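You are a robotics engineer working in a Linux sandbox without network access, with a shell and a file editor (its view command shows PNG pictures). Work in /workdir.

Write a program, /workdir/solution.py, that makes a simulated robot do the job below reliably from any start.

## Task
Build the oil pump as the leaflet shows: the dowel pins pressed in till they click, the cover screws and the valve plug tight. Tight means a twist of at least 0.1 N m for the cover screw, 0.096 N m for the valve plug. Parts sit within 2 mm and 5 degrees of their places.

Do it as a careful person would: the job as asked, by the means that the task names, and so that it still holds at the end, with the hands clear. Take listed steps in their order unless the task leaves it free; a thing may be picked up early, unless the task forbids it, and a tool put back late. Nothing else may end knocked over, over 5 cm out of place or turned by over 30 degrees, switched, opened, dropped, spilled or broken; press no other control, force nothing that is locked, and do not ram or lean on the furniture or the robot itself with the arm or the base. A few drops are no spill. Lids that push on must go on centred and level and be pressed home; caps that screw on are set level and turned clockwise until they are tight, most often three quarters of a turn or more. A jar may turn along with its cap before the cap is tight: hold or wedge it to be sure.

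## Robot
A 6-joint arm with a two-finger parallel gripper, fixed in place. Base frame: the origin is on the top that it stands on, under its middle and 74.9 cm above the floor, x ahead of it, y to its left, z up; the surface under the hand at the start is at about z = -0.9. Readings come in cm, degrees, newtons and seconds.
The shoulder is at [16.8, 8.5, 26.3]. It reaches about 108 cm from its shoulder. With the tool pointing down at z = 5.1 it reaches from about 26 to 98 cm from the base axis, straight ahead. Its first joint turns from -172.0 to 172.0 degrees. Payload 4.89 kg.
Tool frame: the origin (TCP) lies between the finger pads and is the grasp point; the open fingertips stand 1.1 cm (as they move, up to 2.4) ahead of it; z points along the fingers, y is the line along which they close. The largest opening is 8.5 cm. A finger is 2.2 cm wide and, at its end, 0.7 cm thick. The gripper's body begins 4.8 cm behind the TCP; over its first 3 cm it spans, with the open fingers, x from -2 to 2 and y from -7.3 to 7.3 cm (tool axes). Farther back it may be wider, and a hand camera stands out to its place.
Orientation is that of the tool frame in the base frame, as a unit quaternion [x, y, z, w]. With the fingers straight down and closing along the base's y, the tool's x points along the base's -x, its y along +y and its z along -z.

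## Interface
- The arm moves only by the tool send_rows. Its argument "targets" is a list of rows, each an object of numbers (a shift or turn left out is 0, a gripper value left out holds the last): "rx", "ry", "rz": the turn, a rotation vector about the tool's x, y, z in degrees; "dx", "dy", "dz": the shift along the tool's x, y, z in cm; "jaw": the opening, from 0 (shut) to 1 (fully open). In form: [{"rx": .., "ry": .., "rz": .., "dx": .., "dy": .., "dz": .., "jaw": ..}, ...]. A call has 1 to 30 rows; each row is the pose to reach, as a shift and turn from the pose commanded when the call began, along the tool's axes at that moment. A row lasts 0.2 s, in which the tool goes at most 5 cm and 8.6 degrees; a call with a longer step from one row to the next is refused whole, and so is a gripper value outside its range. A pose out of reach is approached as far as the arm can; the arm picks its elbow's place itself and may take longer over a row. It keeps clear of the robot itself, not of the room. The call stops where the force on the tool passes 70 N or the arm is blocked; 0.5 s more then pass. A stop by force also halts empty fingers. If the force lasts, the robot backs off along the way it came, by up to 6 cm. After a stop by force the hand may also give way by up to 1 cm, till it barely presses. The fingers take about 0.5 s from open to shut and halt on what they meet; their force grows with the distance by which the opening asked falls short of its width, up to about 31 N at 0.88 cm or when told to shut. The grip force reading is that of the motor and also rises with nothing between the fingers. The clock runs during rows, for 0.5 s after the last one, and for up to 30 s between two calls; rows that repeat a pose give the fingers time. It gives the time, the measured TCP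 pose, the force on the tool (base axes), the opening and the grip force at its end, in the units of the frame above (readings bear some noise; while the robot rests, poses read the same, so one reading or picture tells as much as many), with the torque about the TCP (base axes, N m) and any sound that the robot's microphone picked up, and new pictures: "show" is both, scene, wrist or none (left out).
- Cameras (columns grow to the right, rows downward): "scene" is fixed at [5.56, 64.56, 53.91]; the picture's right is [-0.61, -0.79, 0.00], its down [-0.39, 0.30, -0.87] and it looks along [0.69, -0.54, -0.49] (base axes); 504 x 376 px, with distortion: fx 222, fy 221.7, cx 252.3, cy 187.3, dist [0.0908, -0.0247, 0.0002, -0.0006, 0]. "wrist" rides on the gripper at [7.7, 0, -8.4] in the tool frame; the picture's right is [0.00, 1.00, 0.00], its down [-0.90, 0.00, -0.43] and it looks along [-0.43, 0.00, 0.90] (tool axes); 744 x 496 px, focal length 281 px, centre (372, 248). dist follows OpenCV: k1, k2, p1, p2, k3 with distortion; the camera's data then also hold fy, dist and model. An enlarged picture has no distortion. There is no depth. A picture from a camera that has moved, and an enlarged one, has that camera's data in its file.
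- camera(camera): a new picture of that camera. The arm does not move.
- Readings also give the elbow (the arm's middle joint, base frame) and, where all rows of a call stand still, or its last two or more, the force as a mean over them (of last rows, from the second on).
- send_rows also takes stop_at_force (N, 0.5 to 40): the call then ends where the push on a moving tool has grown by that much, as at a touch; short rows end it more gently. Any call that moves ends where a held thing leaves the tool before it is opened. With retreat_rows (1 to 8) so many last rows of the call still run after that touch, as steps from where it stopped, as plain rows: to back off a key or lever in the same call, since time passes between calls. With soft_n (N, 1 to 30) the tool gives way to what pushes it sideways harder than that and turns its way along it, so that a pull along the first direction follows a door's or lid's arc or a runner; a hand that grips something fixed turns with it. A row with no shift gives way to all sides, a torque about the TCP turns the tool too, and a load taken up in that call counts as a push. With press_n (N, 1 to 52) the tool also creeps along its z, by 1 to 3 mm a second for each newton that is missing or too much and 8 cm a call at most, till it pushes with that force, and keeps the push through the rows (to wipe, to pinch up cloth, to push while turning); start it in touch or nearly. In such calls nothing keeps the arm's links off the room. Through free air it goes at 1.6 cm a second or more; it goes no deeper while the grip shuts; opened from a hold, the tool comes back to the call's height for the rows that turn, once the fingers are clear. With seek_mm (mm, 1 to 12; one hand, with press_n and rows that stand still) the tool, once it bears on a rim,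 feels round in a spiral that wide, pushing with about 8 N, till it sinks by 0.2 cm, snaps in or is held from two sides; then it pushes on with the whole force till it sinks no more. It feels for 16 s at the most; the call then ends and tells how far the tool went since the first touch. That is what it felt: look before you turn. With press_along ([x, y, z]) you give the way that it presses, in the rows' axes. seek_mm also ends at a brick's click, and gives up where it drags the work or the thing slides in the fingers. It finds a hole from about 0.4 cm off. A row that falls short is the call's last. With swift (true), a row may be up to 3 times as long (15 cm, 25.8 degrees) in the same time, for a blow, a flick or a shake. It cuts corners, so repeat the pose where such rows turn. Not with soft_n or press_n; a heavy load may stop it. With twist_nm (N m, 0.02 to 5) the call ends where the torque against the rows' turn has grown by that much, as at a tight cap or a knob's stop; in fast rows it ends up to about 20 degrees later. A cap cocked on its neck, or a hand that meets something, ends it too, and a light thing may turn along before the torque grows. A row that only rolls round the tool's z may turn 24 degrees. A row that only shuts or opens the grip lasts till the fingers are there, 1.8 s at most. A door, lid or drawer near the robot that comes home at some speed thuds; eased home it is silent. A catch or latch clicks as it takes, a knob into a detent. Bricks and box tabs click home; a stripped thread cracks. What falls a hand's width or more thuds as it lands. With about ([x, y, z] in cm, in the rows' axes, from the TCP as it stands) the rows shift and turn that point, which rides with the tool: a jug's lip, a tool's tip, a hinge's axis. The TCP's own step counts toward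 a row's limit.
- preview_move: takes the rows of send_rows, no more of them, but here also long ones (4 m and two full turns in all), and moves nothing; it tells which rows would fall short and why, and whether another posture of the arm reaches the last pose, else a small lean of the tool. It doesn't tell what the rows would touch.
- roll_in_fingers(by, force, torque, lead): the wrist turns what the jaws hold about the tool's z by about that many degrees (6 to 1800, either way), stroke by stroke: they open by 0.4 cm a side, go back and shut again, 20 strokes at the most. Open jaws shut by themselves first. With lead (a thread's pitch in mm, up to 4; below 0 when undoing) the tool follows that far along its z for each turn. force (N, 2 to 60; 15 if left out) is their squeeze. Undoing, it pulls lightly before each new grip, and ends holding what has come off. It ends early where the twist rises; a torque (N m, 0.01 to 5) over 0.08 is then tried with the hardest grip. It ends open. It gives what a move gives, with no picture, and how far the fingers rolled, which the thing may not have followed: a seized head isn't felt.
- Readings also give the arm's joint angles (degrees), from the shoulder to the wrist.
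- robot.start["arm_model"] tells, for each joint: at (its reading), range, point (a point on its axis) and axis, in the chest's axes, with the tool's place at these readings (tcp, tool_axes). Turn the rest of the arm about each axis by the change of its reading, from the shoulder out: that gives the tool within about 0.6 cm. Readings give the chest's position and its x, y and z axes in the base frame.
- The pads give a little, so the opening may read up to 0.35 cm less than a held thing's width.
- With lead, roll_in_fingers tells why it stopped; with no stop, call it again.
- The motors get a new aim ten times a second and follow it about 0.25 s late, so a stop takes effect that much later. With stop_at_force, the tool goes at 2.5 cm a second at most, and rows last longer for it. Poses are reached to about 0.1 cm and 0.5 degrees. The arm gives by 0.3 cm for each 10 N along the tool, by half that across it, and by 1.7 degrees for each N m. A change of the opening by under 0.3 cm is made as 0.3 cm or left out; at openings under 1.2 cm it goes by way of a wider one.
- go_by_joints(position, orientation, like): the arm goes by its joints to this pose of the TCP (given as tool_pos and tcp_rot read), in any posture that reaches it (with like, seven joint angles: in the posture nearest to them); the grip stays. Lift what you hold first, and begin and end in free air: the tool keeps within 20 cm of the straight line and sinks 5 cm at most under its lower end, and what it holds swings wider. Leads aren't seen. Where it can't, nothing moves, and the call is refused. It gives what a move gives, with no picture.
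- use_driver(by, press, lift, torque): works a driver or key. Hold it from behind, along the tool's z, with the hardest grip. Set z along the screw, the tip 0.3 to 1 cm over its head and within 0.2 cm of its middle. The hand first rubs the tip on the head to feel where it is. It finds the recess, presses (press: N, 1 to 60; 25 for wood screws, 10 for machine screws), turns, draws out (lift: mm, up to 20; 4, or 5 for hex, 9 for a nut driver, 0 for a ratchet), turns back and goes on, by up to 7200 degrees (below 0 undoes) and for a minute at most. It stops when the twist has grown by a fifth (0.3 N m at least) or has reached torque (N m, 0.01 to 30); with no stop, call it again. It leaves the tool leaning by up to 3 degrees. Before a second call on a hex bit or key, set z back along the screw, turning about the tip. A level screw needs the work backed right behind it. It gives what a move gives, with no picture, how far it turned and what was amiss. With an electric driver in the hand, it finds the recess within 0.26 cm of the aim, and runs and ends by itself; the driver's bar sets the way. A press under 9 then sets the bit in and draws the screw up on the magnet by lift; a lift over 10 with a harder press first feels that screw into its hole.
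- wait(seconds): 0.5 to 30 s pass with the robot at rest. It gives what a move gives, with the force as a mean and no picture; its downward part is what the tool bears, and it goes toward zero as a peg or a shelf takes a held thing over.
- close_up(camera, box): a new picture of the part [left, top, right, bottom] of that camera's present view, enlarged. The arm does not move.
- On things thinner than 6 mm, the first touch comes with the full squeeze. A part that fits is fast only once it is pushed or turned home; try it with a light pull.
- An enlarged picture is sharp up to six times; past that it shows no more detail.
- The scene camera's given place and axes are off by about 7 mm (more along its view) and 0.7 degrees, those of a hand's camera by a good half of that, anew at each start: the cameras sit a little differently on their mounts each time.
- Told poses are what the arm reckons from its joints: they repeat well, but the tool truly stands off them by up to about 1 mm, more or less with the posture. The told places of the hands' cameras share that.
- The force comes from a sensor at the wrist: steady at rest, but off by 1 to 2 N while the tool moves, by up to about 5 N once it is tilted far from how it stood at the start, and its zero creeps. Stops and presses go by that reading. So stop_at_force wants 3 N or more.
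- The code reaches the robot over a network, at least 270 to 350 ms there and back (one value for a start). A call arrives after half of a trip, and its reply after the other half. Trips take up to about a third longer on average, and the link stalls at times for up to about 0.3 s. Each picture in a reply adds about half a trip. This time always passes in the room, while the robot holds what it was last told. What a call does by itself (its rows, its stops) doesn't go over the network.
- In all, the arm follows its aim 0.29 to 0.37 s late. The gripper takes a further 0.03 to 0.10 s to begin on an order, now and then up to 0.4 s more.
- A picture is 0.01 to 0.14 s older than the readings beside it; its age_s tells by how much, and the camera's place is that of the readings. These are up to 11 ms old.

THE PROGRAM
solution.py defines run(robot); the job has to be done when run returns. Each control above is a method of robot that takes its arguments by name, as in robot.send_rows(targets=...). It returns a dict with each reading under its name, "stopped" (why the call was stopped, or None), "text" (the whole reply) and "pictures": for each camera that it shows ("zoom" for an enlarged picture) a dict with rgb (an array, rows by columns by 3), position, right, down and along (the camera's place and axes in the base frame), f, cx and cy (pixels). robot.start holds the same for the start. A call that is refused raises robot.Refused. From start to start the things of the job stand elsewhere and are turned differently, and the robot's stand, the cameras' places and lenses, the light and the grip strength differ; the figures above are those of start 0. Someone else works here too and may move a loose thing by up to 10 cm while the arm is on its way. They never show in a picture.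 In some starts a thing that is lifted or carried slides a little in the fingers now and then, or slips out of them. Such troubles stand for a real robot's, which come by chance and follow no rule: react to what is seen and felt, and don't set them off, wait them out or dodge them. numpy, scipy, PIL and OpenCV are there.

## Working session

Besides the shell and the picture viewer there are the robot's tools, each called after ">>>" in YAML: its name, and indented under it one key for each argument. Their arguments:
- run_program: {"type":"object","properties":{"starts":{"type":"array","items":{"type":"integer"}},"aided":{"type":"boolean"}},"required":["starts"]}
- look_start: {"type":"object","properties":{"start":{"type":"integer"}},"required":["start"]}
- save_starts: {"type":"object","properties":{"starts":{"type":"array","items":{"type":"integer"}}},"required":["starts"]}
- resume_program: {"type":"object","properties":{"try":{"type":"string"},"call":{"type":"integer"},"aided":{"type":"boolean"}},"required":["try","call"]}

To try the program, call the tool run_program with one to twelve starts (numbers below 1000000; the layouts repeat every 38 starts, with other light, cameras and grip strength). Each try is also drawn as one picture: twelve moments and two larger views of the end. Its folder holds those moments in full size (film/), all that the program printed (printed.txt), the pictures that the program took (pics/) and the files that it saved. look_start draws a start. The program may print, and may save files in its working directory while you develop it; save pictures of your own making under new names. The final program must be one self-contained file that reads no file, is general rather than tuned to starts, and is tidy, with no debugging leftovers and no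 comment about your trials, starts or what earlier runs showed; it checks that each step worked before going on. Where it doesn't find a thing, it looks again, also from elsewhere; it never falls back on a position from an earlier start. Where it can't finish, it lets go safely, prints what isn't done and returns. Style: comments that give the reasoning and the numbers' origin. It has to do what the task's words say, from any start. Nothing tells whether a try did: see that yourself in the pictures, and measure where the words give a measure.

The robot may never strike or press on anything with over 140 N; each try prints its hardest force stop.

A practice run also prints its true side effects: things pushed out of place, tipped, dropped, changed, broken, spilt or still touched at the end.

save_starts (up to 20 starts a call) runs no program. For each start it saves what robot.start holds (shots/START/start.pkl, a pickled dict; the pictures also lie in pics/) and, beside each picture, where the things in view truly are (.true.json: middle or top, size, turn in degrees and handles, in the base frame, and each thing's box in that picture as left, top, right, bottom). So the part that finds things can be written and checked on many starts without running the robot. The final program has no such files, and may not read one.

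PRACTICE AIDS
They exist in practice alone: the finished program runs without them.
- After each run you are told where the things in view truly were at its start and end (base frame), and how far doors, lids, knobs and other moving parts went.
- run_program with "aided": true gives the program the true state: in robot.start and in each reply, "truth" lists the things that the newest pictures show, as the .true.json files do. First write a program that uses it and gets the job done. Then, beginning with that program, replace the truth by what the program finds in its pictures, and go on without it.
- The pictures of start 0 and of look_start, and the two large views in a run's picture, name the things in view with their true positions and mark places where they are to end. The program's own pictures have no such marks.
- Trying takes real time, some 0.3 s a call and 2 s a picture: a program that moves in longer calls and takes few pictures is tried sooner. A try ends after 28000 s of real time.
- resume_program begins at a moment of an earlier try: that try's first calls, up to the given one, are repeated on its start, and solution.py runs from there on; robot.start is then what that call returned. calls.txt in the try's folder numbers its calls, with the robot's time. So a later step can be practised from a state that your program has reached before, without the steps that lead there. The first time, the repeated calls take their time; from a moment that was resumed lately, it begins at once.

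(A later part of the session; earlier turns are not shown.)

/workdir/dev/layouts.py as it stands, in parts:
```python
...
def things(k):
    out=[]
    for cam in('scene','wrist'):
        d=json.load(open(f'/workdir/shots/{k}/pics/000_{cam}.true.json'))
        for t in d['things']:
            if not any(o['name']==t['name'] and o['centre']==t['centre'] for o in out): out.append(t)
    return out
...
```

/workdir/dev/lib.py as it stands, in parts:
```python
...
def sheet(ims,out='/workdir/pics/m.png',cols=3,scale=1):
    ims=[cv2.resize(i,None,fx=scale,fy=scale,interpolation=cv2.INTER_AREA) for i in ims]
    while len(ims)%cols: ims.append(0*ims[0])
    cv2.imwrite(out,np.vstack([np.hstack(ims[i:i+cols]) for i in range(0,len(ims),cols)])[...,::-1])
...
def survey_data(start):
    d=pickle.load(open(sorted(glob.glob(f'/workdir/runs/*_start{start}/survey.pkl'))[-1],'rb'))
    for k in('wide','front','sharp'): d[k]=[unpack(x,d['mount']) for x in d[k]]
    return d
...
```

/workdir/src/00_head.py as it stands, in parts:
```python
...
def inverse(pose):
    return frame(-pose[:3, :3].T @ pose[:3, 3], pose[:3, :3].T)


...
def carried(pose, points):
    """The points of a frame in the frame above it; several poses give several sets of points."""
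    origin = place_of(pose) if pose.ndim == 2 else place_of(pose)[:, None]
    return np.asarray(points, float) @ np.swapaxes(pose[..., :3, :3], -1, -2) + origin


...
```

```bash
cd /workdir && cat src/40_things.py src/50_scout.py src/55_survey.py exp/c1.py
```

```text
# ------------------------------------------------------------------------------------------------
# The things of the job
# ------------------------------------------------------------------------------------------------

# The pump's frame: the origin is the pocket's middle on the top face, x points to the valve tower.
SCREW_HOLES = [polar(3.8, angle) for angle in (90, 215, 325)]
DOWEL_HOLES = [polar(3.6, angle) for angle in (25, 155)]
SHAFT_HOLE = np.array([0.282, 0.0, -2.42])
VALVE_MOUTH = np.array([8.077, 0.0, 0.787])
PUMP_HEIGHT, PLATE_TOP, COVER_THICKNESS = 6.02, -5.22, 0.63
LEAFLET_LEAN = 28.0


@dataclass(frozen=True)
class Grip:
    """A stretch of a part's axis by which it can be held, and its width there."""
    width: float
    low: float
    high: float
    flats: tuple = ()  # headings in the part's frame along which the jaws may close; none if round


@dataclass(eq=False)
class Kind:
    name: str
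    shape: Shape
    period: float = 0.0    # of its symmetry about its own z; 0 if it is round
    flips: bool = False    # whether its two ends are alike
    grips: tuple = ()      # the first is the one for fitting it
    tilts: tuple = (0,)    # of its axis when it rests on something flat
    odd_tilts: tuple = ()  # the same when it leans on something or has fallen
    holes: tuple = ()      # (mouth, radius, depth) of the holes in which a part can be stood


@dataclass(eq=False)
class Thing:
    kind: Kind
    pose: np.ndarray
    fitted: bool = False

    def solids(self):
        return [carried(self.pose, solid) for solid in self.kind.shape.solids]


def flange_outline():
    points = np.vstack([circle(0.95, hole) for hole in SCREW_HOLES + DOWEL_HOLES] + [circle(3.51)])
    return points[ConvexHull(points).vertices]


def outer_lobes(widened=0.0):
    """The outer rotor's bore: a circle into which five round lobes stand."""
    off = np.radians(wrap(np.arange(0, 360, 3), 72))
    square = (0.926 - widened) ** 2 - (2.221 * np.sin(off)) ** 2
    to_lobe = np.where(square > 0, 2.221 * np.cos(off) - np.sqrt(np.abs(square)), np.inf)
    return circle(1, count=120) * np.minimum(1.914 + widened, to_lobe)[:, None]


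def inner_lobes():
    angles = np.linspace(0, 2 * np.pi, 96, endpoint=False)
    radii = 1.204 - 0.289 * np.cos(4 * angles) + 0.052 * np.cos(8 * angles)
    return circle(1, count=96) * radii[:, None]


def bevelled(outline, bottom, top, bevel):
    return [(bottom, outline), (top - bevel, outline), (top, inset(outline, bevel))]


def with_pump_holes(shape):
    shape.hole((0, 0), 0, 2.533, 0.11).hole(VALVE_MOUTH, VALVE_MOUTH[2], 0.74, 0.144)
    for hole in SCREW_HOLES:
        shape.hole(hole, 0, 0.307, 0.11)
    for hole in DOWEL_HOLES:
        shape.hole(hole, 0, 0.418, 0.11)
    return shape


def pump_face_shape():
    """The sharp edges at the pump's top, on which the camera is calibrated."""
    shape = Shape(0.08).loft([(-0.075, flange_outline()), (0, inset(flange_outline(), 0.075))])
    return with_pump_holes(shape.turned([(0.687, 1.4), (0.787, 1.3)], centre=VALVE_MOUTH))


def pump_shape():
    plate = rectangle(18.97, 12.5, (2.285, 0.25))
    shape = Shape(0.2).loft(bevelled(plate, -PUMP_HEIGHT, PLATE_TOP, 0.145), cornered=True)
    for bolt in itertools.product((-6.11, 10.68), (-4.9, 5.4)):
        shape.turned([(PLATE_TOP, 0.8), (-5.1, 0.8)], centre=bolt)
        shape.turned([(-5.1, 0.55), (-4.65, 0.55)], centre=bolt)
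    shape.loft(bevelled(flange_outline(), PLATE_TOP, 0, 0.075))
    shape.turned([(PLATE_TOP, 1.7), (-4.4, 1.4), (0.687, 1.4), (0.787, 1.3)], [1, 0, 1, 1], VALVE_MOUTH)
    for duct in rectangle(3.6, 2.2, (5.2, 0)), rectangle(1.8, 1.5, (5.3, -1.7)):
        shape.loft([(PLATE_TOP, duct), (-2.2, duct)], [0, 0.3])
    return with_pump_holes(shape)


def cover_shape():
    shape = Shape(0.15).loft(bevelled(flange_outline(), 0, COVER_THICKNESS, 0.08))
    shape.turned([(COVER_THICKNESS, 1.39), (2.65, 1.39), (2.85, 1.19)], centre=SHAFT_HOLE)
    for holes, radius in (SCREW_HOLES, 0.35), (DOWEL_HOLES, 0.45):
        for hole in holes:
            shape.hole(hole, COVER_THICKNESS, radius, 0.08)
    return shape


def driver_shape():
    section = circle(1, count=48)  # the handle's section is a rounded square, a little oblong
    section = section / (np.abs(section) ** 2.73).sum(1)[:, None] ** (1 / 2.73) * (1.029, 0.971)
    profile = [(-0.45, 1.19), (-0.2, 1.34), (0.1, 1.34), (0.635, 1.243), (1.3, 1.49), (2.1, 1.625),
               (3.0, 1.652), (3.85, 1.646), (4.25, 1.477), (4.48, 1.12), (4.63, 0.6)]
    colour_changes = [z in (0.635, 3.85) for z, _ in profile]
    shape = Shape(0.12).loft([(z, radius * section) for z, radius in profile], colour_changes)
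    return shape.turned([(-4.75, 0.1), (-4.2, 0.3), (-0.45, 0.3)], [0, 0, 0])


def leaflet_shape():
    """An A3 sheet that leans back; the origin is the middle of its lower edge."""
    return Shape(1.0).loft([(z, rectangle(42, 0.3, (0, z * np.tan(np.radians(LEAFLET_LEAN)))))
                            for z in np.linspace(0, 26.5, 19)], [1] + 17 * [0] + [1])


def block(name, size_x, size_y, height, period, holes):
    shape = Shape(0.2).loft(bevelled(rectangle(size_x, size_y), 0, height, 0.08), cornered=True)
    for x, y, radius, _ in holes:
        shape.hole((x, y), height, radius, 0.07)
    return Kind(name, shape, period,
                holes=tuple((np.array([x, y, height]), radius, depth) for x, y, radius, depth in holes))


PUMP_FACE = pump_face_shape()
PUMP = Kind("pump body", pump_shape(), 360)
LEAFLET = Kind("leaflet", leaflet_shape(), 360)
STAND = block("screwdriver stand", 9, 9, 4.2, 90, [(0, 0, 0.37, 3.3)])
ROTOR_BLOCK = block("rotor block", 16, 10, 2.92, 360, [(4, 0, 0.637, 1.63)])
SCREW_BLOCK = block("screw block", 20, 10, 1.66, 360, [
    (-7.5, 2.5, 0.424, 0.8), (-2.5, 2.5, 0.424, 0.8), (2.5, 2.5, 0.73, 0.8), (7.5, 2.5, 0.626, 0.8),
    (-7.5, -2.5, 0.3, 0.8), (-2.5, -2.5, 0.3, 0.8), (2.5, -2.5, 0.3, 0.8), (7.5, -2.5, 0.765, 0.3)])

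OUTER_ROTOR = Kind(
    "outer rotor",
    Shape(0.15).turned([(-1.174, 2.4), (-1.074, 2.5), (1.074, 2.5), (1.174, 2.4)])
    .loft([(1.094, outer_lobes()), (1.174, outer_lobes(0.08))], hollow=True),
    72, True, (Grip(5.0, -1.07, 1.07),), (0,), (12, 24, 36, 90))
INNER_ROTOR = Kind(
    "inner rotor",
    Shape(0.1).turned([(-2.8, 0.452), (-2.6, 0.6), (-1.17, 0.6)], [1, 0, 1])
    .turned([(1.17, 0.6), (2.6, 0.6), (2.8, 0.452)], [1, 0, 1])
    .loft([(-1.17, inset(inner_lobes(), 0.1))] + bevelled(inner_lobes(), -1.07, 1.17, 0.1)),
    90, True, (Grip(1.2, 1.3, 2.6),), (0, 90), (30, 46, 60, 74))
DOWEL = Kind(
    "dowel pin",
    Shape(0.07).turned([(-1.11, 0.277), (-0.91, 0.385), (0.91, 0.385), (1.11, 0.277)], [1, 0, 0, 1]),
    0, True, (Grip(0.77, -0.91, 0.91),), (90,), (0, 35, 50, 63, 76))
COVER = Kind("cover", cover_shape(), 360, False, (Grip(2.8, 0.9, 2.65),), (0,), (8, 16, 24))
SCREW = Kind(
    "cover screw",
    Shape(0.07).turned([(-1.1, 0.18), (-1.0, 0.28), (0.69, 0.28)], [0.5, 0, 0])
    .turned([(0.69, 0.536), (0.973, 0.536), (1.1, 0.435)], [1, 0, 0.5]).drawn(circle(0.3), 1.1),
    0, False, (Grip(1.06, 0.69, 0.97),), (80,), (0, 35, 51, 66, 94, 108, 124, 140, 180))
PLUNGER = Kind(
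    "relief plunger",
    Shape(0.07).turned([(-1.0, 0.58), (-0.856, 0.7), (-0.47, 0.7), (0.47, 0.7), (0.856, 0.7),
                        (1.0, 0.58)], [1, 0.3, 1, 1, 0.3, 1]),
    0, True, (Grip(1.4, -0.85, 0.85),), (0, 90), (25, 45, 68))
SPRING = Kind(
    "relief spring",
    Shape(0.07).turned([(-1.05, 0.54), (-0.99, 0.59), (0.99, 0.59), (1.05, 0.54)], [0, 0, 0, 0])
    .drawn(circle(0.41), 1.0),
    0, True, (Grip(1.18, -0.95, 0.95),), (0, 90), (25, 45, 68))
PLUG = Kind(
    "valve plug",
    Shape(0.09).turned([(-1.03, 0.68), (-0.93, 0.78), (-0.278, 0.78)], [1, 0, 0])
    .turned([(-0.278, 1.15), (-0.05, 1.15)])
    .loft(bevelled(circle(1.1, count=6), -0.05, 1.03, 0.06), cornered=True),
    60, False, (Grip(1.9, 0.05, 0.97, tuple(range(30, 360, 60))),), (0, 93), (25, 50, 72, 120, 180))
DRIVER = Kind("screwdriver", driver_shape(), 180, False, (Grip(3.2, 2.0, 3.9, (90, 270)),),
              (0,), (60, 75, 88))


class Bench:
    """What has been found on the bench."""

    # The plate that the arm stands on, raised on its pedestal.
    ARM_BASE = np.c_[rectangle(38, 25, (-1, 0)), np.full(4, 10.5)]

    def __init__(self):
        self.floor = 0.0    # the arm stands on the bench, so its top is within 1 cm of this
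        self.unseen = 28.0  # the height up to which things may stand that have not been found yet
        self.things = []

    def all(self, *kinds):
        return [thing for thing in self.things if thing.kind in kinds]

    def add(self, kind, pose):
        self.things.append(Thing(kind, pose))
        return self.things[-1]

    def forget(self, *things):
        self.things = [thing for thing in self.things if thing not in things]

    @property
    def pump(self):
        return self.all(PUMP)[0].pose

    def terrain(self, room, without=()):
        solids = [self.ARM_BASE]
        for thing in self.things:
            if thing.kind is LEAFLET:  # it is light and known less well, and its easel is behind it
                around = np.c_[rectangle(3, 7, (0, 2)), np.full(4, 1.0)]
                solids += [carried(thing.pose, np.vstack(solid[:, None] + around))
                           for solid in LEAFLET.shape.solids]
            elif thing not in without:
                solids += thing.solids()
        if room and self.unseen:  # anywhere but within the 26 cm that the shoulder sweeps
            solids += [np.array([SHOULDER * X + polar(radius, azimuth + side, self.unseen)
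                                 for radius in (26, 130) for side in (0, 20)])
                       for azimuth in range(0, 360, 20)]
        return Terrain(self.floor, solids, room)


# ------------------------------------------------------------------------------------------------
# Carrying the camera about
# ------------------------------------------------------------------------------------------------

TRAVEL_ROOM = 2.0  # left round every thing while the hand travels


@functools.lru_cache(maxsize=None)
def poses_looking_at_origin(distance):
    sights = [(0, 0)] + list(itertools.product(range(0, 360, 30), (14, 28, 40)))
    return np.array([turn(UP, azimuth) @ turn(Y, zenith) @ shift(z=distance) @ turn(X, 180)
                     @ turn(UP, roll) @ inverse(CAMERA)
                     for azimuth, zenith in sights for roll in range(0, 360, 30)])


class Rover:
    """Takes the hand from place to place over the bench, and takes the pictures."""

    def __init__(self, arm, bench):
        self.arm, self.bench = arm, bench
        self.mount = np.eye(4)  # how the camera truly sits, against its told pose
        self.lens = arm.robot.start["pictures"]["wrist"]

    def travel(self, goal, opening=None, held=None):
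        """Goes to the goal clear of everything; held is the Hold of a part that is carried."""
        arm = self.arm
        terrain = self.bench.terrain(TRAVEL_ROOM, [held.thing] if held else [])
        way = route(arm.aim, goal, terrain, max(arm.opening, opening or 0), held.load() if held else ())
        if way is None or not arm.would_reach(way):
            raise Setback("there is no free way to a pose")
        arm.glide(way, opening)
        if apart(arm.aim, goal) > 0.06:
            arm.go(goal)

    def view(self, picture):
        hand = [carried(self.arm.pose, list(itertools.product(*zip(np.minimum(a, b) - room - 0.03,
                                                                   np.maximum(a, b) + room + 0.03))))
                for a, b, room in hand_boxes(self.arm.opening)[:-2]]
        return View(picture, self.mount, hand)

    def wide_view(self):
        return self.view(self.arm.robot.camera(camera="wrist")["pictures"]["wrist"])

    def enlarged(self, box):
        return self.arm.robot.close_up(camera="wrist", box=[int(side) for side in box])["pictures"]["zoom"]

    def close_view(self, target, width):
        """A picture of so many cm round the target; more than six times enlarged is no sharper."""
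        whole = np.array(self.lens["rgb"].shape[1::-1])
        local = carried(inverse(self.arm.pose @ CAMERA @ self.mount), target)
        size = whole * np.clip(self.lens["f"] * width / local[2] / whole[0], 1 / 6, 1)
        corner = np.clip((whole - size) / 2 + self.lens["f"] * local[:2] / local[2], 0, whole - size)
        return self.view(self.enlarged([*corner, *(corner + size)]))

    def sharp_view(self):
        """The two thirds of the picture that the hand leaves free, pieced together at three times
        the size."""
        height, width = self.lens["rgb"].shape[:2]
        focal, centre = 3 * self.lens["f"], 3 * np.array([self.lens["cx"], self.lens["cy"]])
        rgb = np.zeros((2 * height, 3 * width, 3), np.uint8)
        for column, row in itertools.product(range(3), range(2)):
            corner = np.array([column * width, row * height])
            tile = self.enlarged(np.r_[np.floor(corner / 3), np.ceil((corner + (width, height)) / 3)])
            scale = focal / tile["f"]
            offset = centre - corner - 0.5 - scale * (np.array([tile["cx"], tile["cy"]]) - 0.5)
            rgb[corner[1]:corner[1] + height, corner[0]:corner[0] + width] = cv2.warpAffine(
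                np.uint8(tile["rgb"]), np.c_[scale * np.eye(2), offset], (width, height),
                flags=cv2.INTER_CUBIC, borderMode=cv2.BORDER_REPLICATE)
        return self.view(tile | {"rgb": rgb, "f": focal, "cx": centre[0], "cy": centre[1]})

    def views_of(self, target, size, count=3, distance=22.0, earlier=(), without=(), aside=(0, 0, 0)):
        """Close pictures of a thing of this radius, from directions at least 40 degrees apart that
        nothing blocks. With aside, the camera aims that far off and also takes a new roll."""
        poses = frame(target + aside) @ np.vstack([poses_looking_at_origin(distance + more)
                                                   for more in (0, 4, 10)])
        poses = poses[axis_of(poses)[:, 2] < -0.6]
        poses = poses[self.bench.terrain(TRAVEL_ROOM).clearance(poses, 0.0) > 1.6]
        eyes = place_of(poses @ CAMERA)
        sights = unit(eyes - target)
        spots = target + np.c_[circle(min(size, 0.7), count=6), np.full(6, 0.15)]
        rays = spots[:, None] + sights[:, None, None] * np.geomspace(0.3, distance, 30)[:, None]
        hidden = (self.bench.terrain(0, without).gap(rays) < 0).mean(1)
        drawback = 500 * hidden + 12 * length(eyes - target)  # costs count as degrees of joint travel
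        views = list(earlier)
        for _ in range(min(count + 8, len(poses))):
            steps = np.abs(joints_for(poses) - np.nan_to_num(joints_for(self.arm.aim)))
            cost = drawback + (steps * (2, 2, 1.5, 1, 1, 1)).max(1)
            for view in views:
                spread = np.degrees(np.arccos(np.clip(sights @ unit(view.eye - target), -1, 1)))
                cost += 8 * np.maximum(40 - spread, 0)
                if np.any(aside):
                    cost += 150 * (poses[:, :3, 1] @ view.pose[:3, 0])
            drawback[cost.argmin()] = np.inf
            try:
                self.travel(poses[cost.argmin()], 0.0)
            except Setback:
                continue
            views.append(self.close_view(target, 3 * size + 3))
            if len(views) == len(earlier) + count:
                break
        if len(views) == len(earlier):
            raise Setback("the camera cannot be brought near")
        return views

    def overlook(self, position, target, yaws):
        """Holds the camera high over position, or as near to it as the arm gets, with the target in
        the middle of the picture's free part, which is 13 degrees off the fingers' direction."""
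        terrain = self.bench.terrain(TRAVEL_ROOM)
        offset = (position - SHOULDER) * (1, 1, 0)
        easiest = position - offset + 55 * unit(offset)
        now = np.nan_to_num(joints_for(self.arm.aim))
        for share, rise in itertools.product((0, 0.2, 0.4, 0.6, 0.8, 1), (0, 4, 8, 12)):
            eye = position + share * (easiest - position) + rise * UP
            sight = unit(target - eye)
            swing = turn(unit(np.cross(-UP, sight)), angle_between(-UP, sight))
            poses = np.array([frame(eye) @ swing @ hand_down((0, 0, 0), yaw, 13) @ frame(-place_of(CAMERA))
                              for yaw in yaws])
            for pose in sorted(poses[terrain.clearance(poses, 0.0) > 1.6],
                               key=lambda pose: np.abs(joints_for(pose) - now).max()):
                try:
                    return self.travel(pose, 0.0)
                except Setback:
                    continue
        raise Setback("the camera cannot be brought over the bench")


# ------------------------------------------------------------------------------------------------
# Finding things
# ------------------------------------------------------------------------------------------------

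def is_blue(rgb):
    red, green, blue = np.moveaxis(rgb, -1, 0)
    return (blue > 1.4 * red + 6) & (blue > 1.15 * green)


def peaks(values, spacing, least):
    """The (row, column) of each local maximum, the highest first."""
    spots = np.argwhere((values == ndimage.maximum_filter(values, spacing)) & (values > least))
    found = []
    for spot in sorted(map(tuple, spots), key=lambda spot: -values[spot]):
        if all(length(np.subtract(spot, other)) > spacing / 2 for other in found):
            found.append(spot)
    return found


def patches(views, z, has_colour, width):
    """Places on a level where the views agree on a patch of a colour about so wide. What has that
    colour at another height, like the leaflet's drawings, falls elsewhere in each view."""
    tops = [TopView(view, shift(45, 0, z), (65, 100), 2) for view in views]
    votes = sum(has_colour(top.rgb) & top.usable for top in tops)
    share = (votes / np.maximum(sum(top.usable for top in tops), 2)) ** 2
    share = ndimage.gaussian_filter(share, 0.6 * width)
    return [tops[0].points[spot] for spot in peaks(share, int(2 * width), 0.04)]


def leaflet_in(views, side):
    """The leaflet's likeliest pose on the +y side of a level frame: the one whose outline has bright
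    paper inside and something darker outside."""
    sheet = turn(X, 90 - LEAFLET_LEAN) @ shift(y=15)
    rim = np.vstack([np.linspace(a, b, 10)[1:-1] for a, b in
                     zip(rectangle(2, 2), np.roll(rectangle(2, 2), 1, 0))])
    inside, outside = (carried(sheet, np.c_[rim * (21 + by, 15 + by), 0 * rim[:, 0]]) for by in (-1.3, 1.3))
    places = np.array([shift(x, y) for x in np.arange(-30, 40, 1.25) for y in np.arange(10, 55, 1.25)])
    papers = [np.log(ndimage.grey_closing(view.rgb.min(2), 9) + 15) for view in views]
    best = []
    for yaw in range(-45, 46, 3):
        poses, score = side @ places @ turn(UP, yaw), 0
        for view, paper in zip(views, papers):
            within, without = carried(poses, inside), carried(poses, outside)
            contrast = view.sample(paper, within) - view.sample(paper, without)
            score += (np.tanh(3 * contrast) * view.shows(within) * view.shows(without)).mean(1)
        best.append((score.max(), poses[score.argmax()]))
    return max(best, key=lambda item: item[0])[1]


class Scout:
    """Finds the things on the bench and keeps the bench's list of them up to date."""

    def __init__(self, rover):
        self.rover, self.bench = rover, rover.bench

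    def find_pump(self):
        """Looks out for the blue base plate and checks each such patch against the pump's edges."""
        wide = []
        for radius, azimuths in (52, (-35, 0, 35)), (66, (60, 20, -20, -60)), (45, (-110, 110)):
            for azimuth in azimuths[::1 if place_of(self.rover.arm.pose)[1] * azimuths[0] > 0 else -1]:
                self.rover.overlook(polar(radius, azimuth, 52), polar(radius + 8, azimuth), [azimuth + 180])
                wide.append(self.rover.wide_view())
            for spot in patches(wide, self.bench.floor, is_blue, 12)[:3]:
                guess = frame(spot + (0, 0, PUMP_HEIGHT - 0.5))
                spins = [(turn(UP, yaw), [0.0]) for yaw in range(0, 360, 5)]
                score, pose = search(PUMP.shape, wide, guess, 8, 2.5, spins)[0]
                print("pump", spot, score, place_of(pose), heading(pose[:3, 0]))
                if score > 0.25:
                    self.bench.add(PUMP, pose)
                    return wide
        raise Setback("the pump body was not found")

    def find_leaflet(self):
        """The leaflet is the one tall thing near. It faces the worker, who reads the plate's label
        from -y, so that side of the pump is looked at first."""
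        for quarter in 0, 90, -90, 180:
            side = self.bench.pump @ shift(z=-PUMP_HEIGHT) @ turn(UP, quarter)
            views = []
            for x in -12, 22, 5:
                self.rover.overlook(carried(side, (x, -2, 48)), carried(side, (5, 33, 12)),
                                    heading(side[:3, 1]) + np.arange(0, 360, 45))
                views.append(self.rover.wide_view())
                if len(views) > 1:
                    pose = refine(LEAFLET.shape, views, leaflet_in(views, side), [2, 3, 4], (1.5, 1, 0.7))
                    print("leaflet", carried(pose, (0, 9.3, 13)), heading(pose[:3, 0]), agreement(LEAFLET.shape, views, pose, 0.8))
                    if agreement(LEAFLET.shape, views, pose, 0.8) > 0.5:
                        self.bench.add(LEAFLET, pose)
                        return views
        raise Setback("the leaflet was not found")

    def calibrate(self):
        """Fits the camera's mount and the pump's pose together, to pictures that differ in
        direction, distance and roll and that have the pump off their middle."""
        pump, = self.bench.all(PUMP)
        views = []
        for k, distance in enumerate((20.0, 26.0, 18.0, 22.0, 18.0, 24.0)):
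            views = self.rover.views_of(carried(pump.pose, (2.5, 0, 0.8)), 6, 1, distance, views,
                                        aside=polar(0.2 * distance, 140 * k))
        spins = [(turn(UP, yaw), [0.0]) for yaw in np.arange(-6, 6.1, 1.5)]
        apparent = [search(PUMP_FACE, [view], pump.pose, 2, 10, spins)[0][1] for view in views]
        apparent = [refine(PUMP_FACE, [view], pose, LEVEL_FREEDOM, (0.3, 0.2, 0.12))
                    for view, pose in zip(views, apparent)]
        marks = np.array(SCREW_HOLES + DOWEL_HOLES + [VALVE_MOUTH])

        def misses(change):
            pose = nudged(pump.pose, np.r_[0, 0, change[6:]])
            return np.r_[np.ravel([view.project(carried(pose, marks), nudged(view.pose, change))
                                   - view.project(carried(seen, marks))
                                   for view, seen in zip(views, apparent)]), 3 * change[:6]]

        change = least_squares(misses, np.zeros(10), loss="soft_l1", f_scale=2).x
        for view in views:
            view.remount(nudged(self.rover.mount, change))
        pose = refine(PUMP_FACE, views, nudged(pump.pose, np.r_[0, 0, change[6:]]), LEVEL_FREEDOM,
                      (0.1, 0.06, 0.05, 0.04, 0.04, 0.04), with_mount=True)
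        mount = np.linalg.inv(views[0].told) @ views[0].pose
        print("calibrated", place_of(pose), heading(pose[:3, 0]), place_of(mount), turn_vector(mount), [round(agreement(PUMP_FACE, [v], pose),2) for v in views])
        if agreement(PUMP_FACE, views, pose) < 0.5:
            raise Setback("the pump's edges do not agree between the pictures")
        pump.pose, self.rover.mount = pose, mount
        self.bench.floor = place_of(pose)[2] - PUMP_HEIGHT


import pickle
np.set_printoptions(precision=2,suppress=True,linewidth=170,legacy='1.25')
def pack(v): return dict(rgb=np.uint8(v.rgb),told=v.told,focal=v.focal,centre=v.centre,usable=v.usable)
def run(robot):
    arm=Arm(robot); bench=Bench(); rover=Rover(arm,bench); sc=Scout(rover)
    arm.go(raised(arm.aim,max(1,38-arm.pose[2,3])))
    wide=sc.find_pump(); front=sc.find_leaflet(); bench.unseen=11
    sc.calibrate(); P=bench.pump; y=heading(P[:3,0]); sharp=[]
    for x,yy in((-22,-10),(5,12),(32,-10),(32,12),(5,-14),(-22,12)):
        rover.overlook(carried(P,(x,yy,38)),carried(P,(x*.7+1.5,1,-6)),[y+90,y+270]); sharp.append(rover.sharp_view())
    pickle.dump(dict(wide=[pack(v) for v in wide],front=[pack(v) for v in front],sharp=[pack(v) for v in sharp],mount=rover.mount,pump=P,leaflet=bench.all(LEAFLET)[0].pose),open('survey.pkl','wb'))
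```

```bash
cd /workdir && cat dev/lib.py dev/layouts.py dev/mock.py mk.sh && ls runs | tail -20 && ls runs/031_start39 && ls shots | head -50 && cat exp/base3.py
```

```text
import pickle,time,sys,glob,json,os
for f in sorted(glob.glob('/workdir/src/*.py')): exec(compile(open(f).read(),f,'exec'))
np.set_printoptions(precision=2,suppress=True,linewidth=170)
def draw(view,shape,pose,im=None,col=(255,0,0),r=14):
    im=(255*(view.rgb/255.)**.75).astype(np.uint8) if im is None else im
    for u in view.project(carried(pose,shape.edges(pose,view.eye)[0])):
        if abs(u).max()<4000: cv2.circle(im,(int(u[0]*16),int(u[1]*16)),r,col,-1,cv2.LINE_AA,4)
    return im
def sheet(ims,out='/workdir/pics/m.png',cols=3,scale=1):
    ims=[cv2.resize(i,None,fx=scale,fy=scale,interpolation=cv2.INTER_AREA) for i in ims]
    while len(ims)%cols: ims.append(0*ims[0])
    cv2.imwrite(out,np.vstack([np.hstack(ims[i:i+cols]) for i in range(0,len(ims),cols)])[...,::-1])
def unpack(d,mount):
    T=d['told']; v=View(dict(rgb=d['rgb'],position=T[:3,3],right=T[:3,0],down=T[:3,1],along=T[:3,2],f=d['focal'],cx=d['centre'][0]+.5,cy=d['centre'][1]+.5),mount); v.usable=d['usable']; return v
def survey_data(start):
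    d=pickle.load(open(sorted(glob.glob(f'/workdir/runs/*_start{start}/survey.pkl'))[-1],'rb'))
    for k in('wide','front','sharp'): d[k]=[unpack(x,d['mount']) for x in d[k]]
    return d
def rundir(start): return sorted(glob.glob(f'/workdir/runs/*_start{start}'))[-1] if not isinstance(start,str) else '/workdir/runs/'+start
def pic(f):
    p=json.load(open(f[:-4]+'.json')); p['rgb']=cv2.imread(f)[...,::-1]; return p
def pics(start,kind='zoom'): return sorted(glob.glob(rundir(start)+f'/pics/*_{kind}.png'),key=lambda f:int(os.path.basename(f).split('_')[0]))
import json,numpy as np
def things(k):
    out=[]
    for cam in('scene','wrist'):
        d=json.load(open(f'/workdir/shots/{k}/pics/000_{cam}.true.json'))
        for t in d['things']:
            if not any(o['name']==t['name'] and o['centre']==t['centre'] for o in out): out.append(t)
    return out
if __name__=='__main__':
    from collections import defaultdict
    T=defaultdict(list)
    for k in range(38):
        for t in things(k): T[t['name']].append((k,t['tilt'],t['centre'][2]))
    for n,v in T.items():
        from collections import Counter
        c=Counter(x[1] for x in v); print(n,len(v),dict(c),[ (x[0],x[1]) for x in v if c[x[1]]<4])
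exec(open('/workdir/dev/lib.py').read())
class Mock:
    class Refused(Exception): pass
    def __init__(s,k=0):
        s.start=pickle.load(open(f'/workdir/shots/{k}/start.pkl','rb')); s.T=frame(s.start['tool_pos'],Rotation.from_quat(s.start['tcp_rot']).as_matrix()); s.o=8.5; s.n=0
    def rep(s): return dict(tool_pos=place_of(s.T),tcp_rot=Rotation.from_matrix(s.T[:3,:3]).as_quat(),ft_force=[0,0,0],opening=s.o,stopped=None,text='',wrist_torque=[0,0,0])
    def send_rows(s,targets,**kw):
        T0=s.T; assert len(targets)<=30
        for r in targets:
            T=T0@frame([r.get(k,0) for k in('dx','dy','dz')],turn([r.get(k,0) for k in('rx','ry','rz')])[:3,:3])
            assert apart(T,s.T)<=5 and turned_by(T,s.T)<=8.6,(apart(T,s.T),turned_by(T,s.T)); s.T=T; s.o=r.get('jaw',s.o/8.5)*8.5; s.n+=1
        return s.rep()
    def preview_move(s,targets): return dict(text='')
if __name__=='__main__':
    arm=Arm(Mock(1)); b=Bench(); r=Rover(arm,b); arm.go(raised(arm.aim,max(1,38-arm.pose[2,3])))
    for rad,az in ((52,-35),(52,0),(52,35),(66,60),(45,110),(45,-110)):
        r.overlook(polar(rad,az,52),polar(rad+8,az),[az+180]); print(place_of(arm.pose@CAMERA),joints_for(arm.pose),arm.robot.n)
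cd /workdir; cat src/*.py $(for f in "$@"; do echo exp/$f.py; done) > solution.py; python3 -c "exec(open('solution.py').read())"
020_start0
020_start38
020_start76
021_start0
022_start0
023_start0
024_start0
025_start0
026_start0
027_start39
027_start43
028_start39
029_start43
030_start43
031_start39
031_start40
031_start51
031_start58
031_start64
031_start75
calls.txt
film
film.png
pics
printed.txt
solution.py
survey.pkl
0
1
10
11
12
13
14
15
16
17
18
19
2
20
21
22
23
24
25
26
27
28
29
3
30
31
32
33
34
35
36
37
4
5
6
7
8
9
from scipy.optimize import least_squares
SCREWS=[polar(3.8,a) for a in(90,215,325)]; DOWELS=[polar(3.6,a) for a in(25,155)]; TOWER=np.array([8.077,0,.787])
def star5(r_root,d,r_lobe):
    a=np.radians(np.arange(0,360,3.)); rel=np.radians(wrap(np.degrees(a),72)); disc=r_lobe**2-(d*np.sin(rel))**2
    r=np.where(disc>0,np.minimum(r_root,d*np.cos(rel)-np.sqrt(abs(disc))),r_root); return np.c_[r*np.cos(a),r*np.sin(a)]
def star4():
    t=np.linspace(0,2*np.pi,96,endpoint=False); r=1.204-.289*np.cos(4*t)+.052*np.cos(8*t); return np.c_[r*np.cos(t),r*np.sin(t)]
def flange():
    P=np.vstack([circle(.95,c) for c in SCREWS+DOWELS]+[circle(3.51)]); return P[ConvexHull(P).vertices]
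SH={}
SH['dw']=Shape(.07).turned([(-1.11,.277),(-.91,.385),(.91,.385),(1.11,.277)],[1,0,0,1])
SH['sc']=Shape(.07).turned([(-1.1,.18),(-1.0,.28),(.69,.28)],[.5,0,0]).turned([(.69,.536),(.973,.536),(1.1,.435)],[1,0,.5]).drawn(circle(.3),1.1)
SH['PL']=Shape(.07).turned([(-1.0,.58),(-.856,.7),(-.47,.7),(.47,.7),(.856,.7),(1.0,.58)],[1,.3,1,1,.3,1])
SH['SP']=Shape(.07).turned([(-1.05,.54),(-.99,.59),(.99,.59),(1.05,.54)],[0,0,0,0]).drawn(circle(.41),1.0)
SH['PG']=Shape(.09).turned([(-1.03,.68),(-.93,.78),(-.278,.78)],[1,0,0]).turned([(-.278,1.15),(-.05,1.15)]).loft([(-.05,circle(1.1,count=6)),(.97,circle(1.1,count=6)),(1.03,inset(circle(1.1,count=6),.06))],cornered=True)
SH['IR']=Shape(.1).turned([(-2.8,.452),(-2.6,.6),(-1.17,.6)],[1,0,0]).turned([(1.17,.6),(2.6,.6),(2.8,.452)],[1,0,1]).loft([(-1.17,inset(star4(),.1)),(-1.07,star4()),(1.07,star4()),(1.17,inset(star4(),.1))])
SH['OR']=Shape(.15).turned([(-1.174,2.4),(-1.074,2.5),(1.074,2.5),(1.174,2.4)]).loft([(1.094,star5(1.914,2.221,.926)),(1.174,star5(1.994,2.221,.846))],hollow=True)
SH['CV']=Shape(.15).loft([(0,flange()),(.55,flange()),(.63,inset(flange(),.08))]).turned([(.63,1.39),(2.65,1.39),(2.85,1.19)],centre=(.28,0))
for p in SCREWS: SH['CV'].hole(p,.63,.35,.08)
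for p in DOWELS: SH['CV'].hole(p,.63,.45,.08)
SH['top']=Shape(.08).hole((0,0),0,2.533,.11)
for p in SCREWS: SH['top'].hole(p,0,.307,.11)
for p in DOWELS: SH['top'].hole(p,0,.418,.11)
SH['top'].turned([(.687,1.4),(.787,1.3)],[1,1],TOWER).hole(TOWER,.787,.74,.144)
def tip(o): return 1.07+np.sqrt(5.715**2-(o/2-.52)**2)-4.33
SHOTS={}
def snap(a,name,P,w):
    SHOTS[name]=zoom(a,P,w); pickle.dump(SHOTS,open('shots.pkl','wb')); return SHOTS[name]
def yaw_of(T): return heading(np.cross(UP,T[:3,1]))%360
def travel(a,T,z=16,**kw):
    p0=a.aim; 
    if place_of(p0)[2]<z: p0=moved(p0,(0,0,z-place_of(p0)[2]))
    p1=moved(T,(0,0,max(0,z-place_of(T)[2])))
    mid=hand_down((place_of(p0)+place_of(p1))/2,(yaw_of(p0)+yaw_of(p1))/2)
    way=[a.aim,p0]+([mid] if abs(yaw_of(p0)-yaw_of(p1))>60 else [])+[p1,T]
    r=a.send([q for u,v in zip(way,way[1:]) for q in straight(u,v)]+[T],**kw)
    if r['stopped'] or abs(a.err(T)).max()>1: print('TRAVEL',r['stopped'],a.err(T))
def calibrate(a,P):
    cal=[]
    for y,t in ((180,25),(90,0),(130,50),(230,-5),(270,40)):
        c=carried(P,(2.5,0,0)); travel(a,look_pose(c+polar(4,y+90*(len(cal)%3-1)),y,t,20),10); cal.append(View(zoom(a,c,20),np.eye(4)))
    sh=SH['top']
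    pp=[search(sh,[v],P,1.2,14,[(turn(UP,k),np.array([0.])) for k in(-2,-1,0,1,2)])[0][1] for v in cal]
    K=np.array(SCREWS+DOWELS+[TOWER])
    def f(x): return np.r_[np.concatenate([(v.project(carried(nudged(P,np.r_[0,0,x[6:]]),K),nudged(v.pose,x[:6]))-v.project(carried(p,K))).ravel() for v,p in zip(cal,pp)]),x[:6]*3]
    x=least_squares(f,np.zeros(10)).x
    for v in cal: v.remount(nudged(np.eye(4),x[:6]))
    P=refine(sh,cal,nudged(P,np.r_[0,0,x[6:]]),LEVEL_FREEDOM,(.1,.06,.05,.04,.04,.04),True); mount=np.linalg.inv(cal[0].told)@cal[0].pose
    print('pump',place_of(P),heading(P[:3,0]),place_of(mount),turn_vector(mount),agreement(sh,cal,P))
    a.mount=mount; a.P=P; pickle.dump((mount,P),open('cal.pkl','wb'))
HS=np.array([-.1,0,.1])
def locate(a,n,c,att,fr,w=7,looks=((150,0),(210,45),(250,10))):
    V=[]
    for y,t in looks:
        travel(a,look_pose(c,y,t,23),10); V.append(View(zoom(a,c,w),a.mount))
    s,p=search(SH[n],V,frame(c),1.2,12 if n in('CV','OR') else 20,att)[0]; p=refine(SH[n],V,p,fr)
    print('found',n,round(s,2),place_of(p),axis_of(p),round(heading(p[:3,0]),1),round(agreement(SH[n],V,p),2)); return p
def ups(per,st): return [(turn(UP,k),HS) for k in np.arange(0,per,st)]
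def lies(per,el=0): return [(turn(UP,k)@turn(Y,90-el),HS) for k in np.arange(0,per,10)]
def say(a,tag,name=None):
    r=a.reply; extra=[l for l in r['text'].split('\n') if l.split(':')[0] not in('time','tool_pos','tcp_rot','ft_force','wrist_torque','opening','finger_force','joint angles','elbow','chest position','chest axes',"joints allow a turn about the tool's z of",'truth')]
    print(tag,carried(inverse(a.P),r['tool_pos']).round(2),r['ft_force'],r['wrist_torque'],r['opening'],r['finger_force'],' | '.join(e[:60] for e in extra))
def truth(a,name,P=None):
    r=a.robot.camera(camera='wrist'); T=r['truth']; T=T['things'] if isinstance(T,dict) and 'things' in T else T
    for t in T:
        if t['name']==name and length(carried(inverse(a.P),t['centre']))<12: print('   truth',name,carried(inverse(a.P),t['centre']).round(2),'yaw',round(t['yaw']-heading(a.P[:3,0])),'tilt',t['tilt'])
def resume(robot,d='021_start0'):
    a=Arm(robot); a.mount,a.P=pickle.load(open(f'/workdir/runs/{d}/cal.pkl','rb')); return a
def lift(a,h):
    a.go(moved(a.aim,(0,0,h)),step=1); a.send([a.aim]); a.aim=a.pose
def pick_lying(a,p,tilt,back,w,floor=-.93,clear=.08,name=None):
    """p: z axis points to the rear end"""
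    ax=-axis_of(p); G=hand_down((0,0,0),heading(ax),tilt); C=place_of(p)-ax*back; C[2]=floor+clear; G=moved(G,C-carried(G,(-1.1,0,tip(w))))
    travel(a,moved(G,(0,0,3)),jaw=w+1.4); a.go(G,step=.3,stop_at_force=5); a.jaw(0); say(a,'grip')
    held=inverse(a.pose)@p; held[1,3]=0; a.go(moved(G,(0,0,3)),step=1)
    if name: snap(a,name,place_of(a.pose@held),6)
    return held
def upright(held,yaw,where,h):
    z=axis_of(held); T=hand_down((0,0,0),yaw,np.degrees(np.arctan2(z[0],-z[2]))); return moved(T,where-carried(T@held,(0,0,-h)))
def rows(a,R,**kw):
    r=a.note(a.robot.send_rows(targets=R,**kw))
    if r['stopped']: a.aim=a.aim@turn(UP,turn_vector(inverse(a.aim)@a.pose)[2])
    else: a.aim=a.aim@turn(UP,R[-1].get('rz',0))
    return r
```

View /workdir/start0/pics/000_wrist.png

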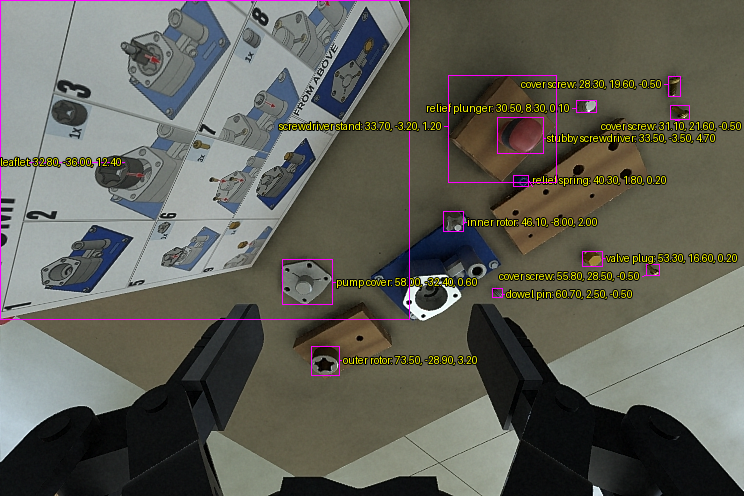

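```bash
cd /workdir && cat > dev/s1.py <<'E'
exec(open('/workdir/dev/lib.py').read())
sys.path.insert(0,'/workdir/dev'); from layouts import things
k=int(sys.argv[1]); d=survey_data(k)
ims=[(255*(v.rgb/255.)**.75).astype(np.uint8) for v in d['sharp']]
sheet(ims,cols=2,scale=.42)
for t in things(k%38): print(t['name'],carried(inverse(d['pump']),t['centre']),t['tilt'],t['yaw'])
E
python3 dev/s1.py 43
```

```text
outer rotor [-22.22   0.24  -2.52] 0 124.0
inner rotor [ 9.11  3.16 -4.62] 90 -154.0
pump cover [-4.95 20.87 -5.22] 0 34.0
relief plunger [13.56 -2.94 -5.92] 90 -139.0
relief spring [26.03 14.51 -5.62] 0 -167.0
dowel pin [ 7.18 -9.47 -6.22] 90 0.0
cover screw [ 6.09 12.73 -6.22] 80 158.0
valve plug [ 37.79 -10.75  -5.62] 0 89.0
leaflet [ 3.34 38.89  6.68] 0 131.0
stubby screwdriver [15.93 16.7  -1.02] 83 -139.0
screwdriver stand [15.9  16.34 -4.52] 0 126.0
```

View /workdir/pics/m.png

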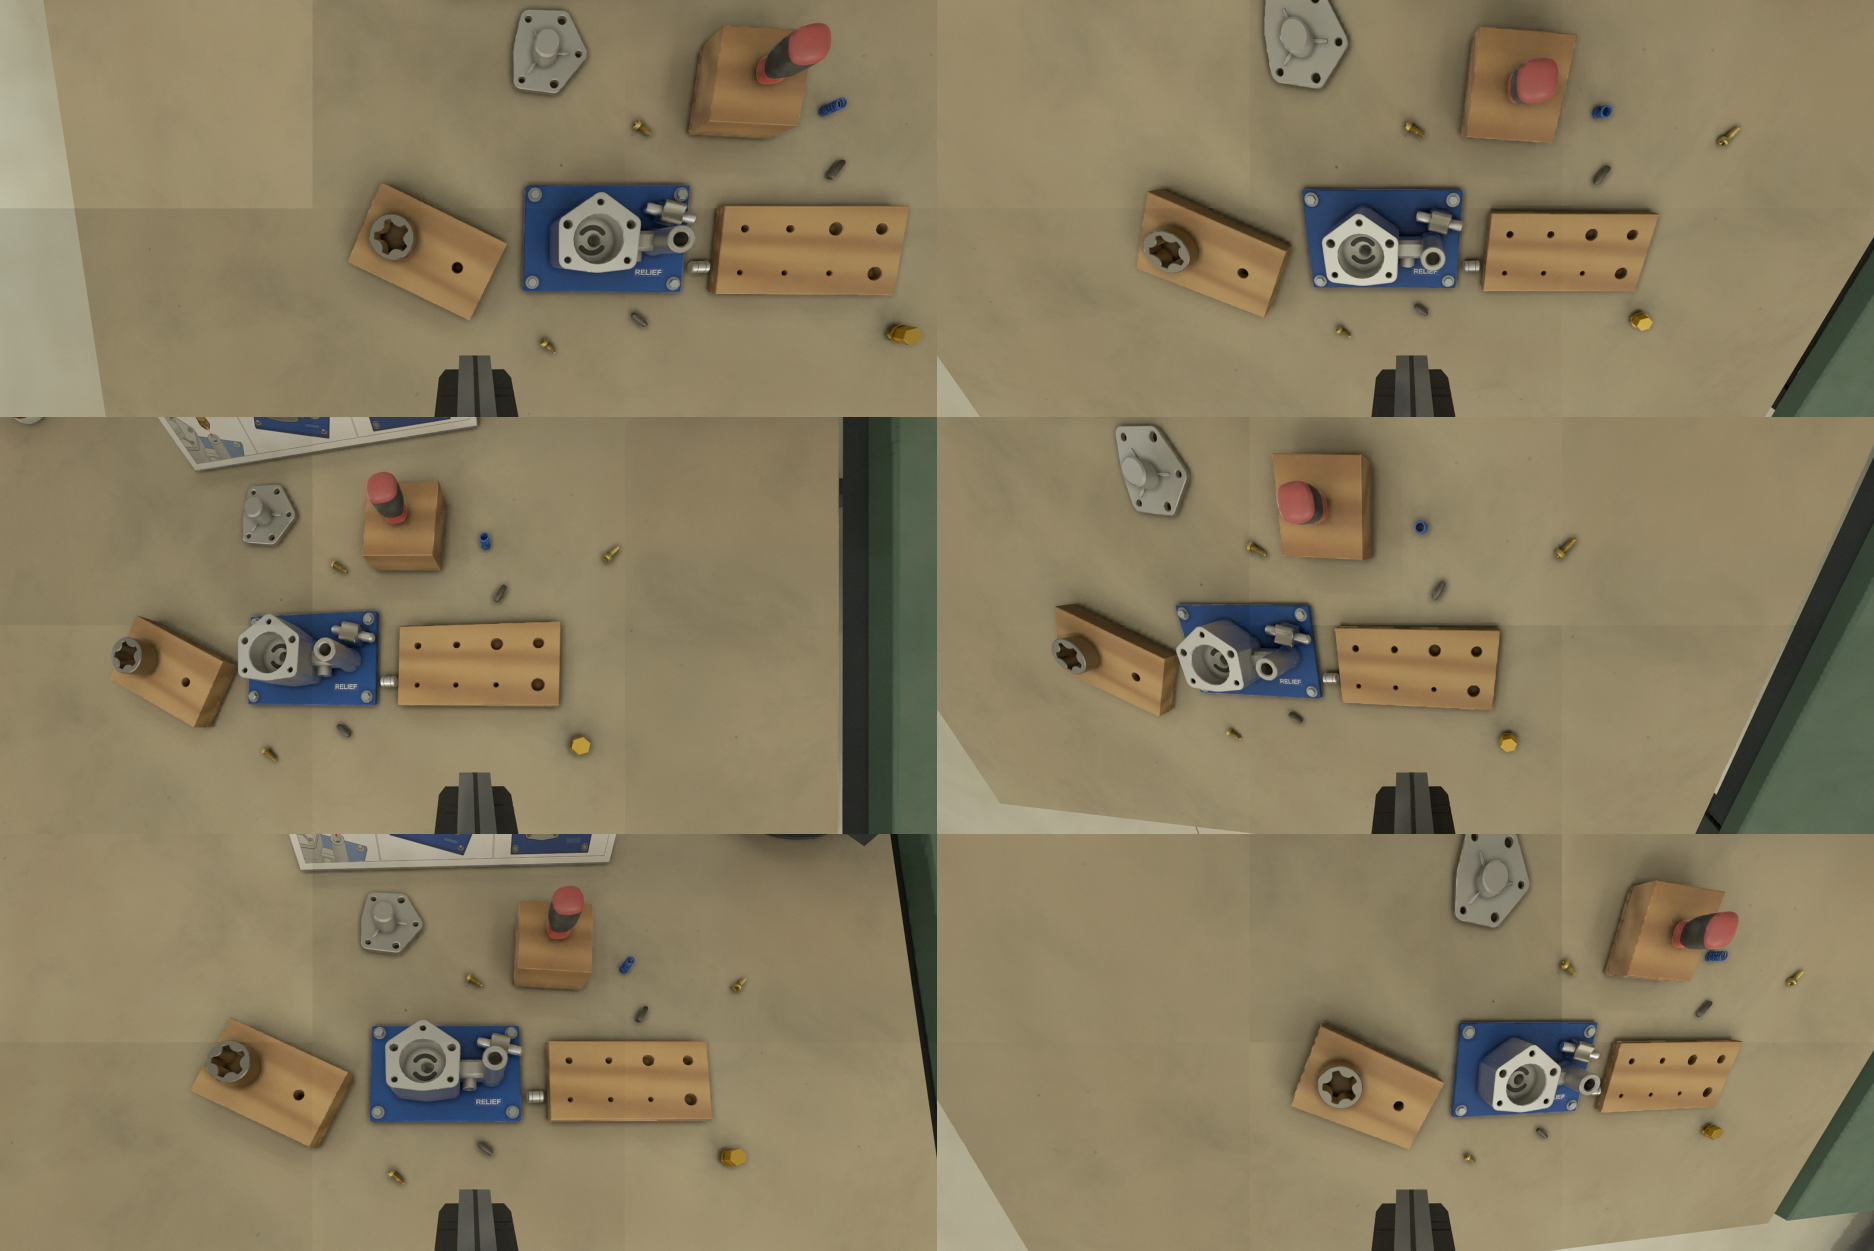

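```bash
cd /workdir && cat > dev/s2.py <<'E'
exec(open('/workdir/dev/lib.py').read())
ims=[]
for k in(39,58,51,75,40):
    d=survey_data(k); ims.append((255*(d['sharp'][4].rgb/255.)**.75).astype(np.uint8))
sheet(ims,cols=2,scale=.42)
ims=[cv2.imread(f'/workdir/shots/{k}/pics/000_wrist.png')[:330,:,::-1] for k in range(38)]
sheet(ims,'/workdir/pics/m2.png',cols=5,scale=.5)
E
python3 dev/s2.py
```

```text
(no output)
```

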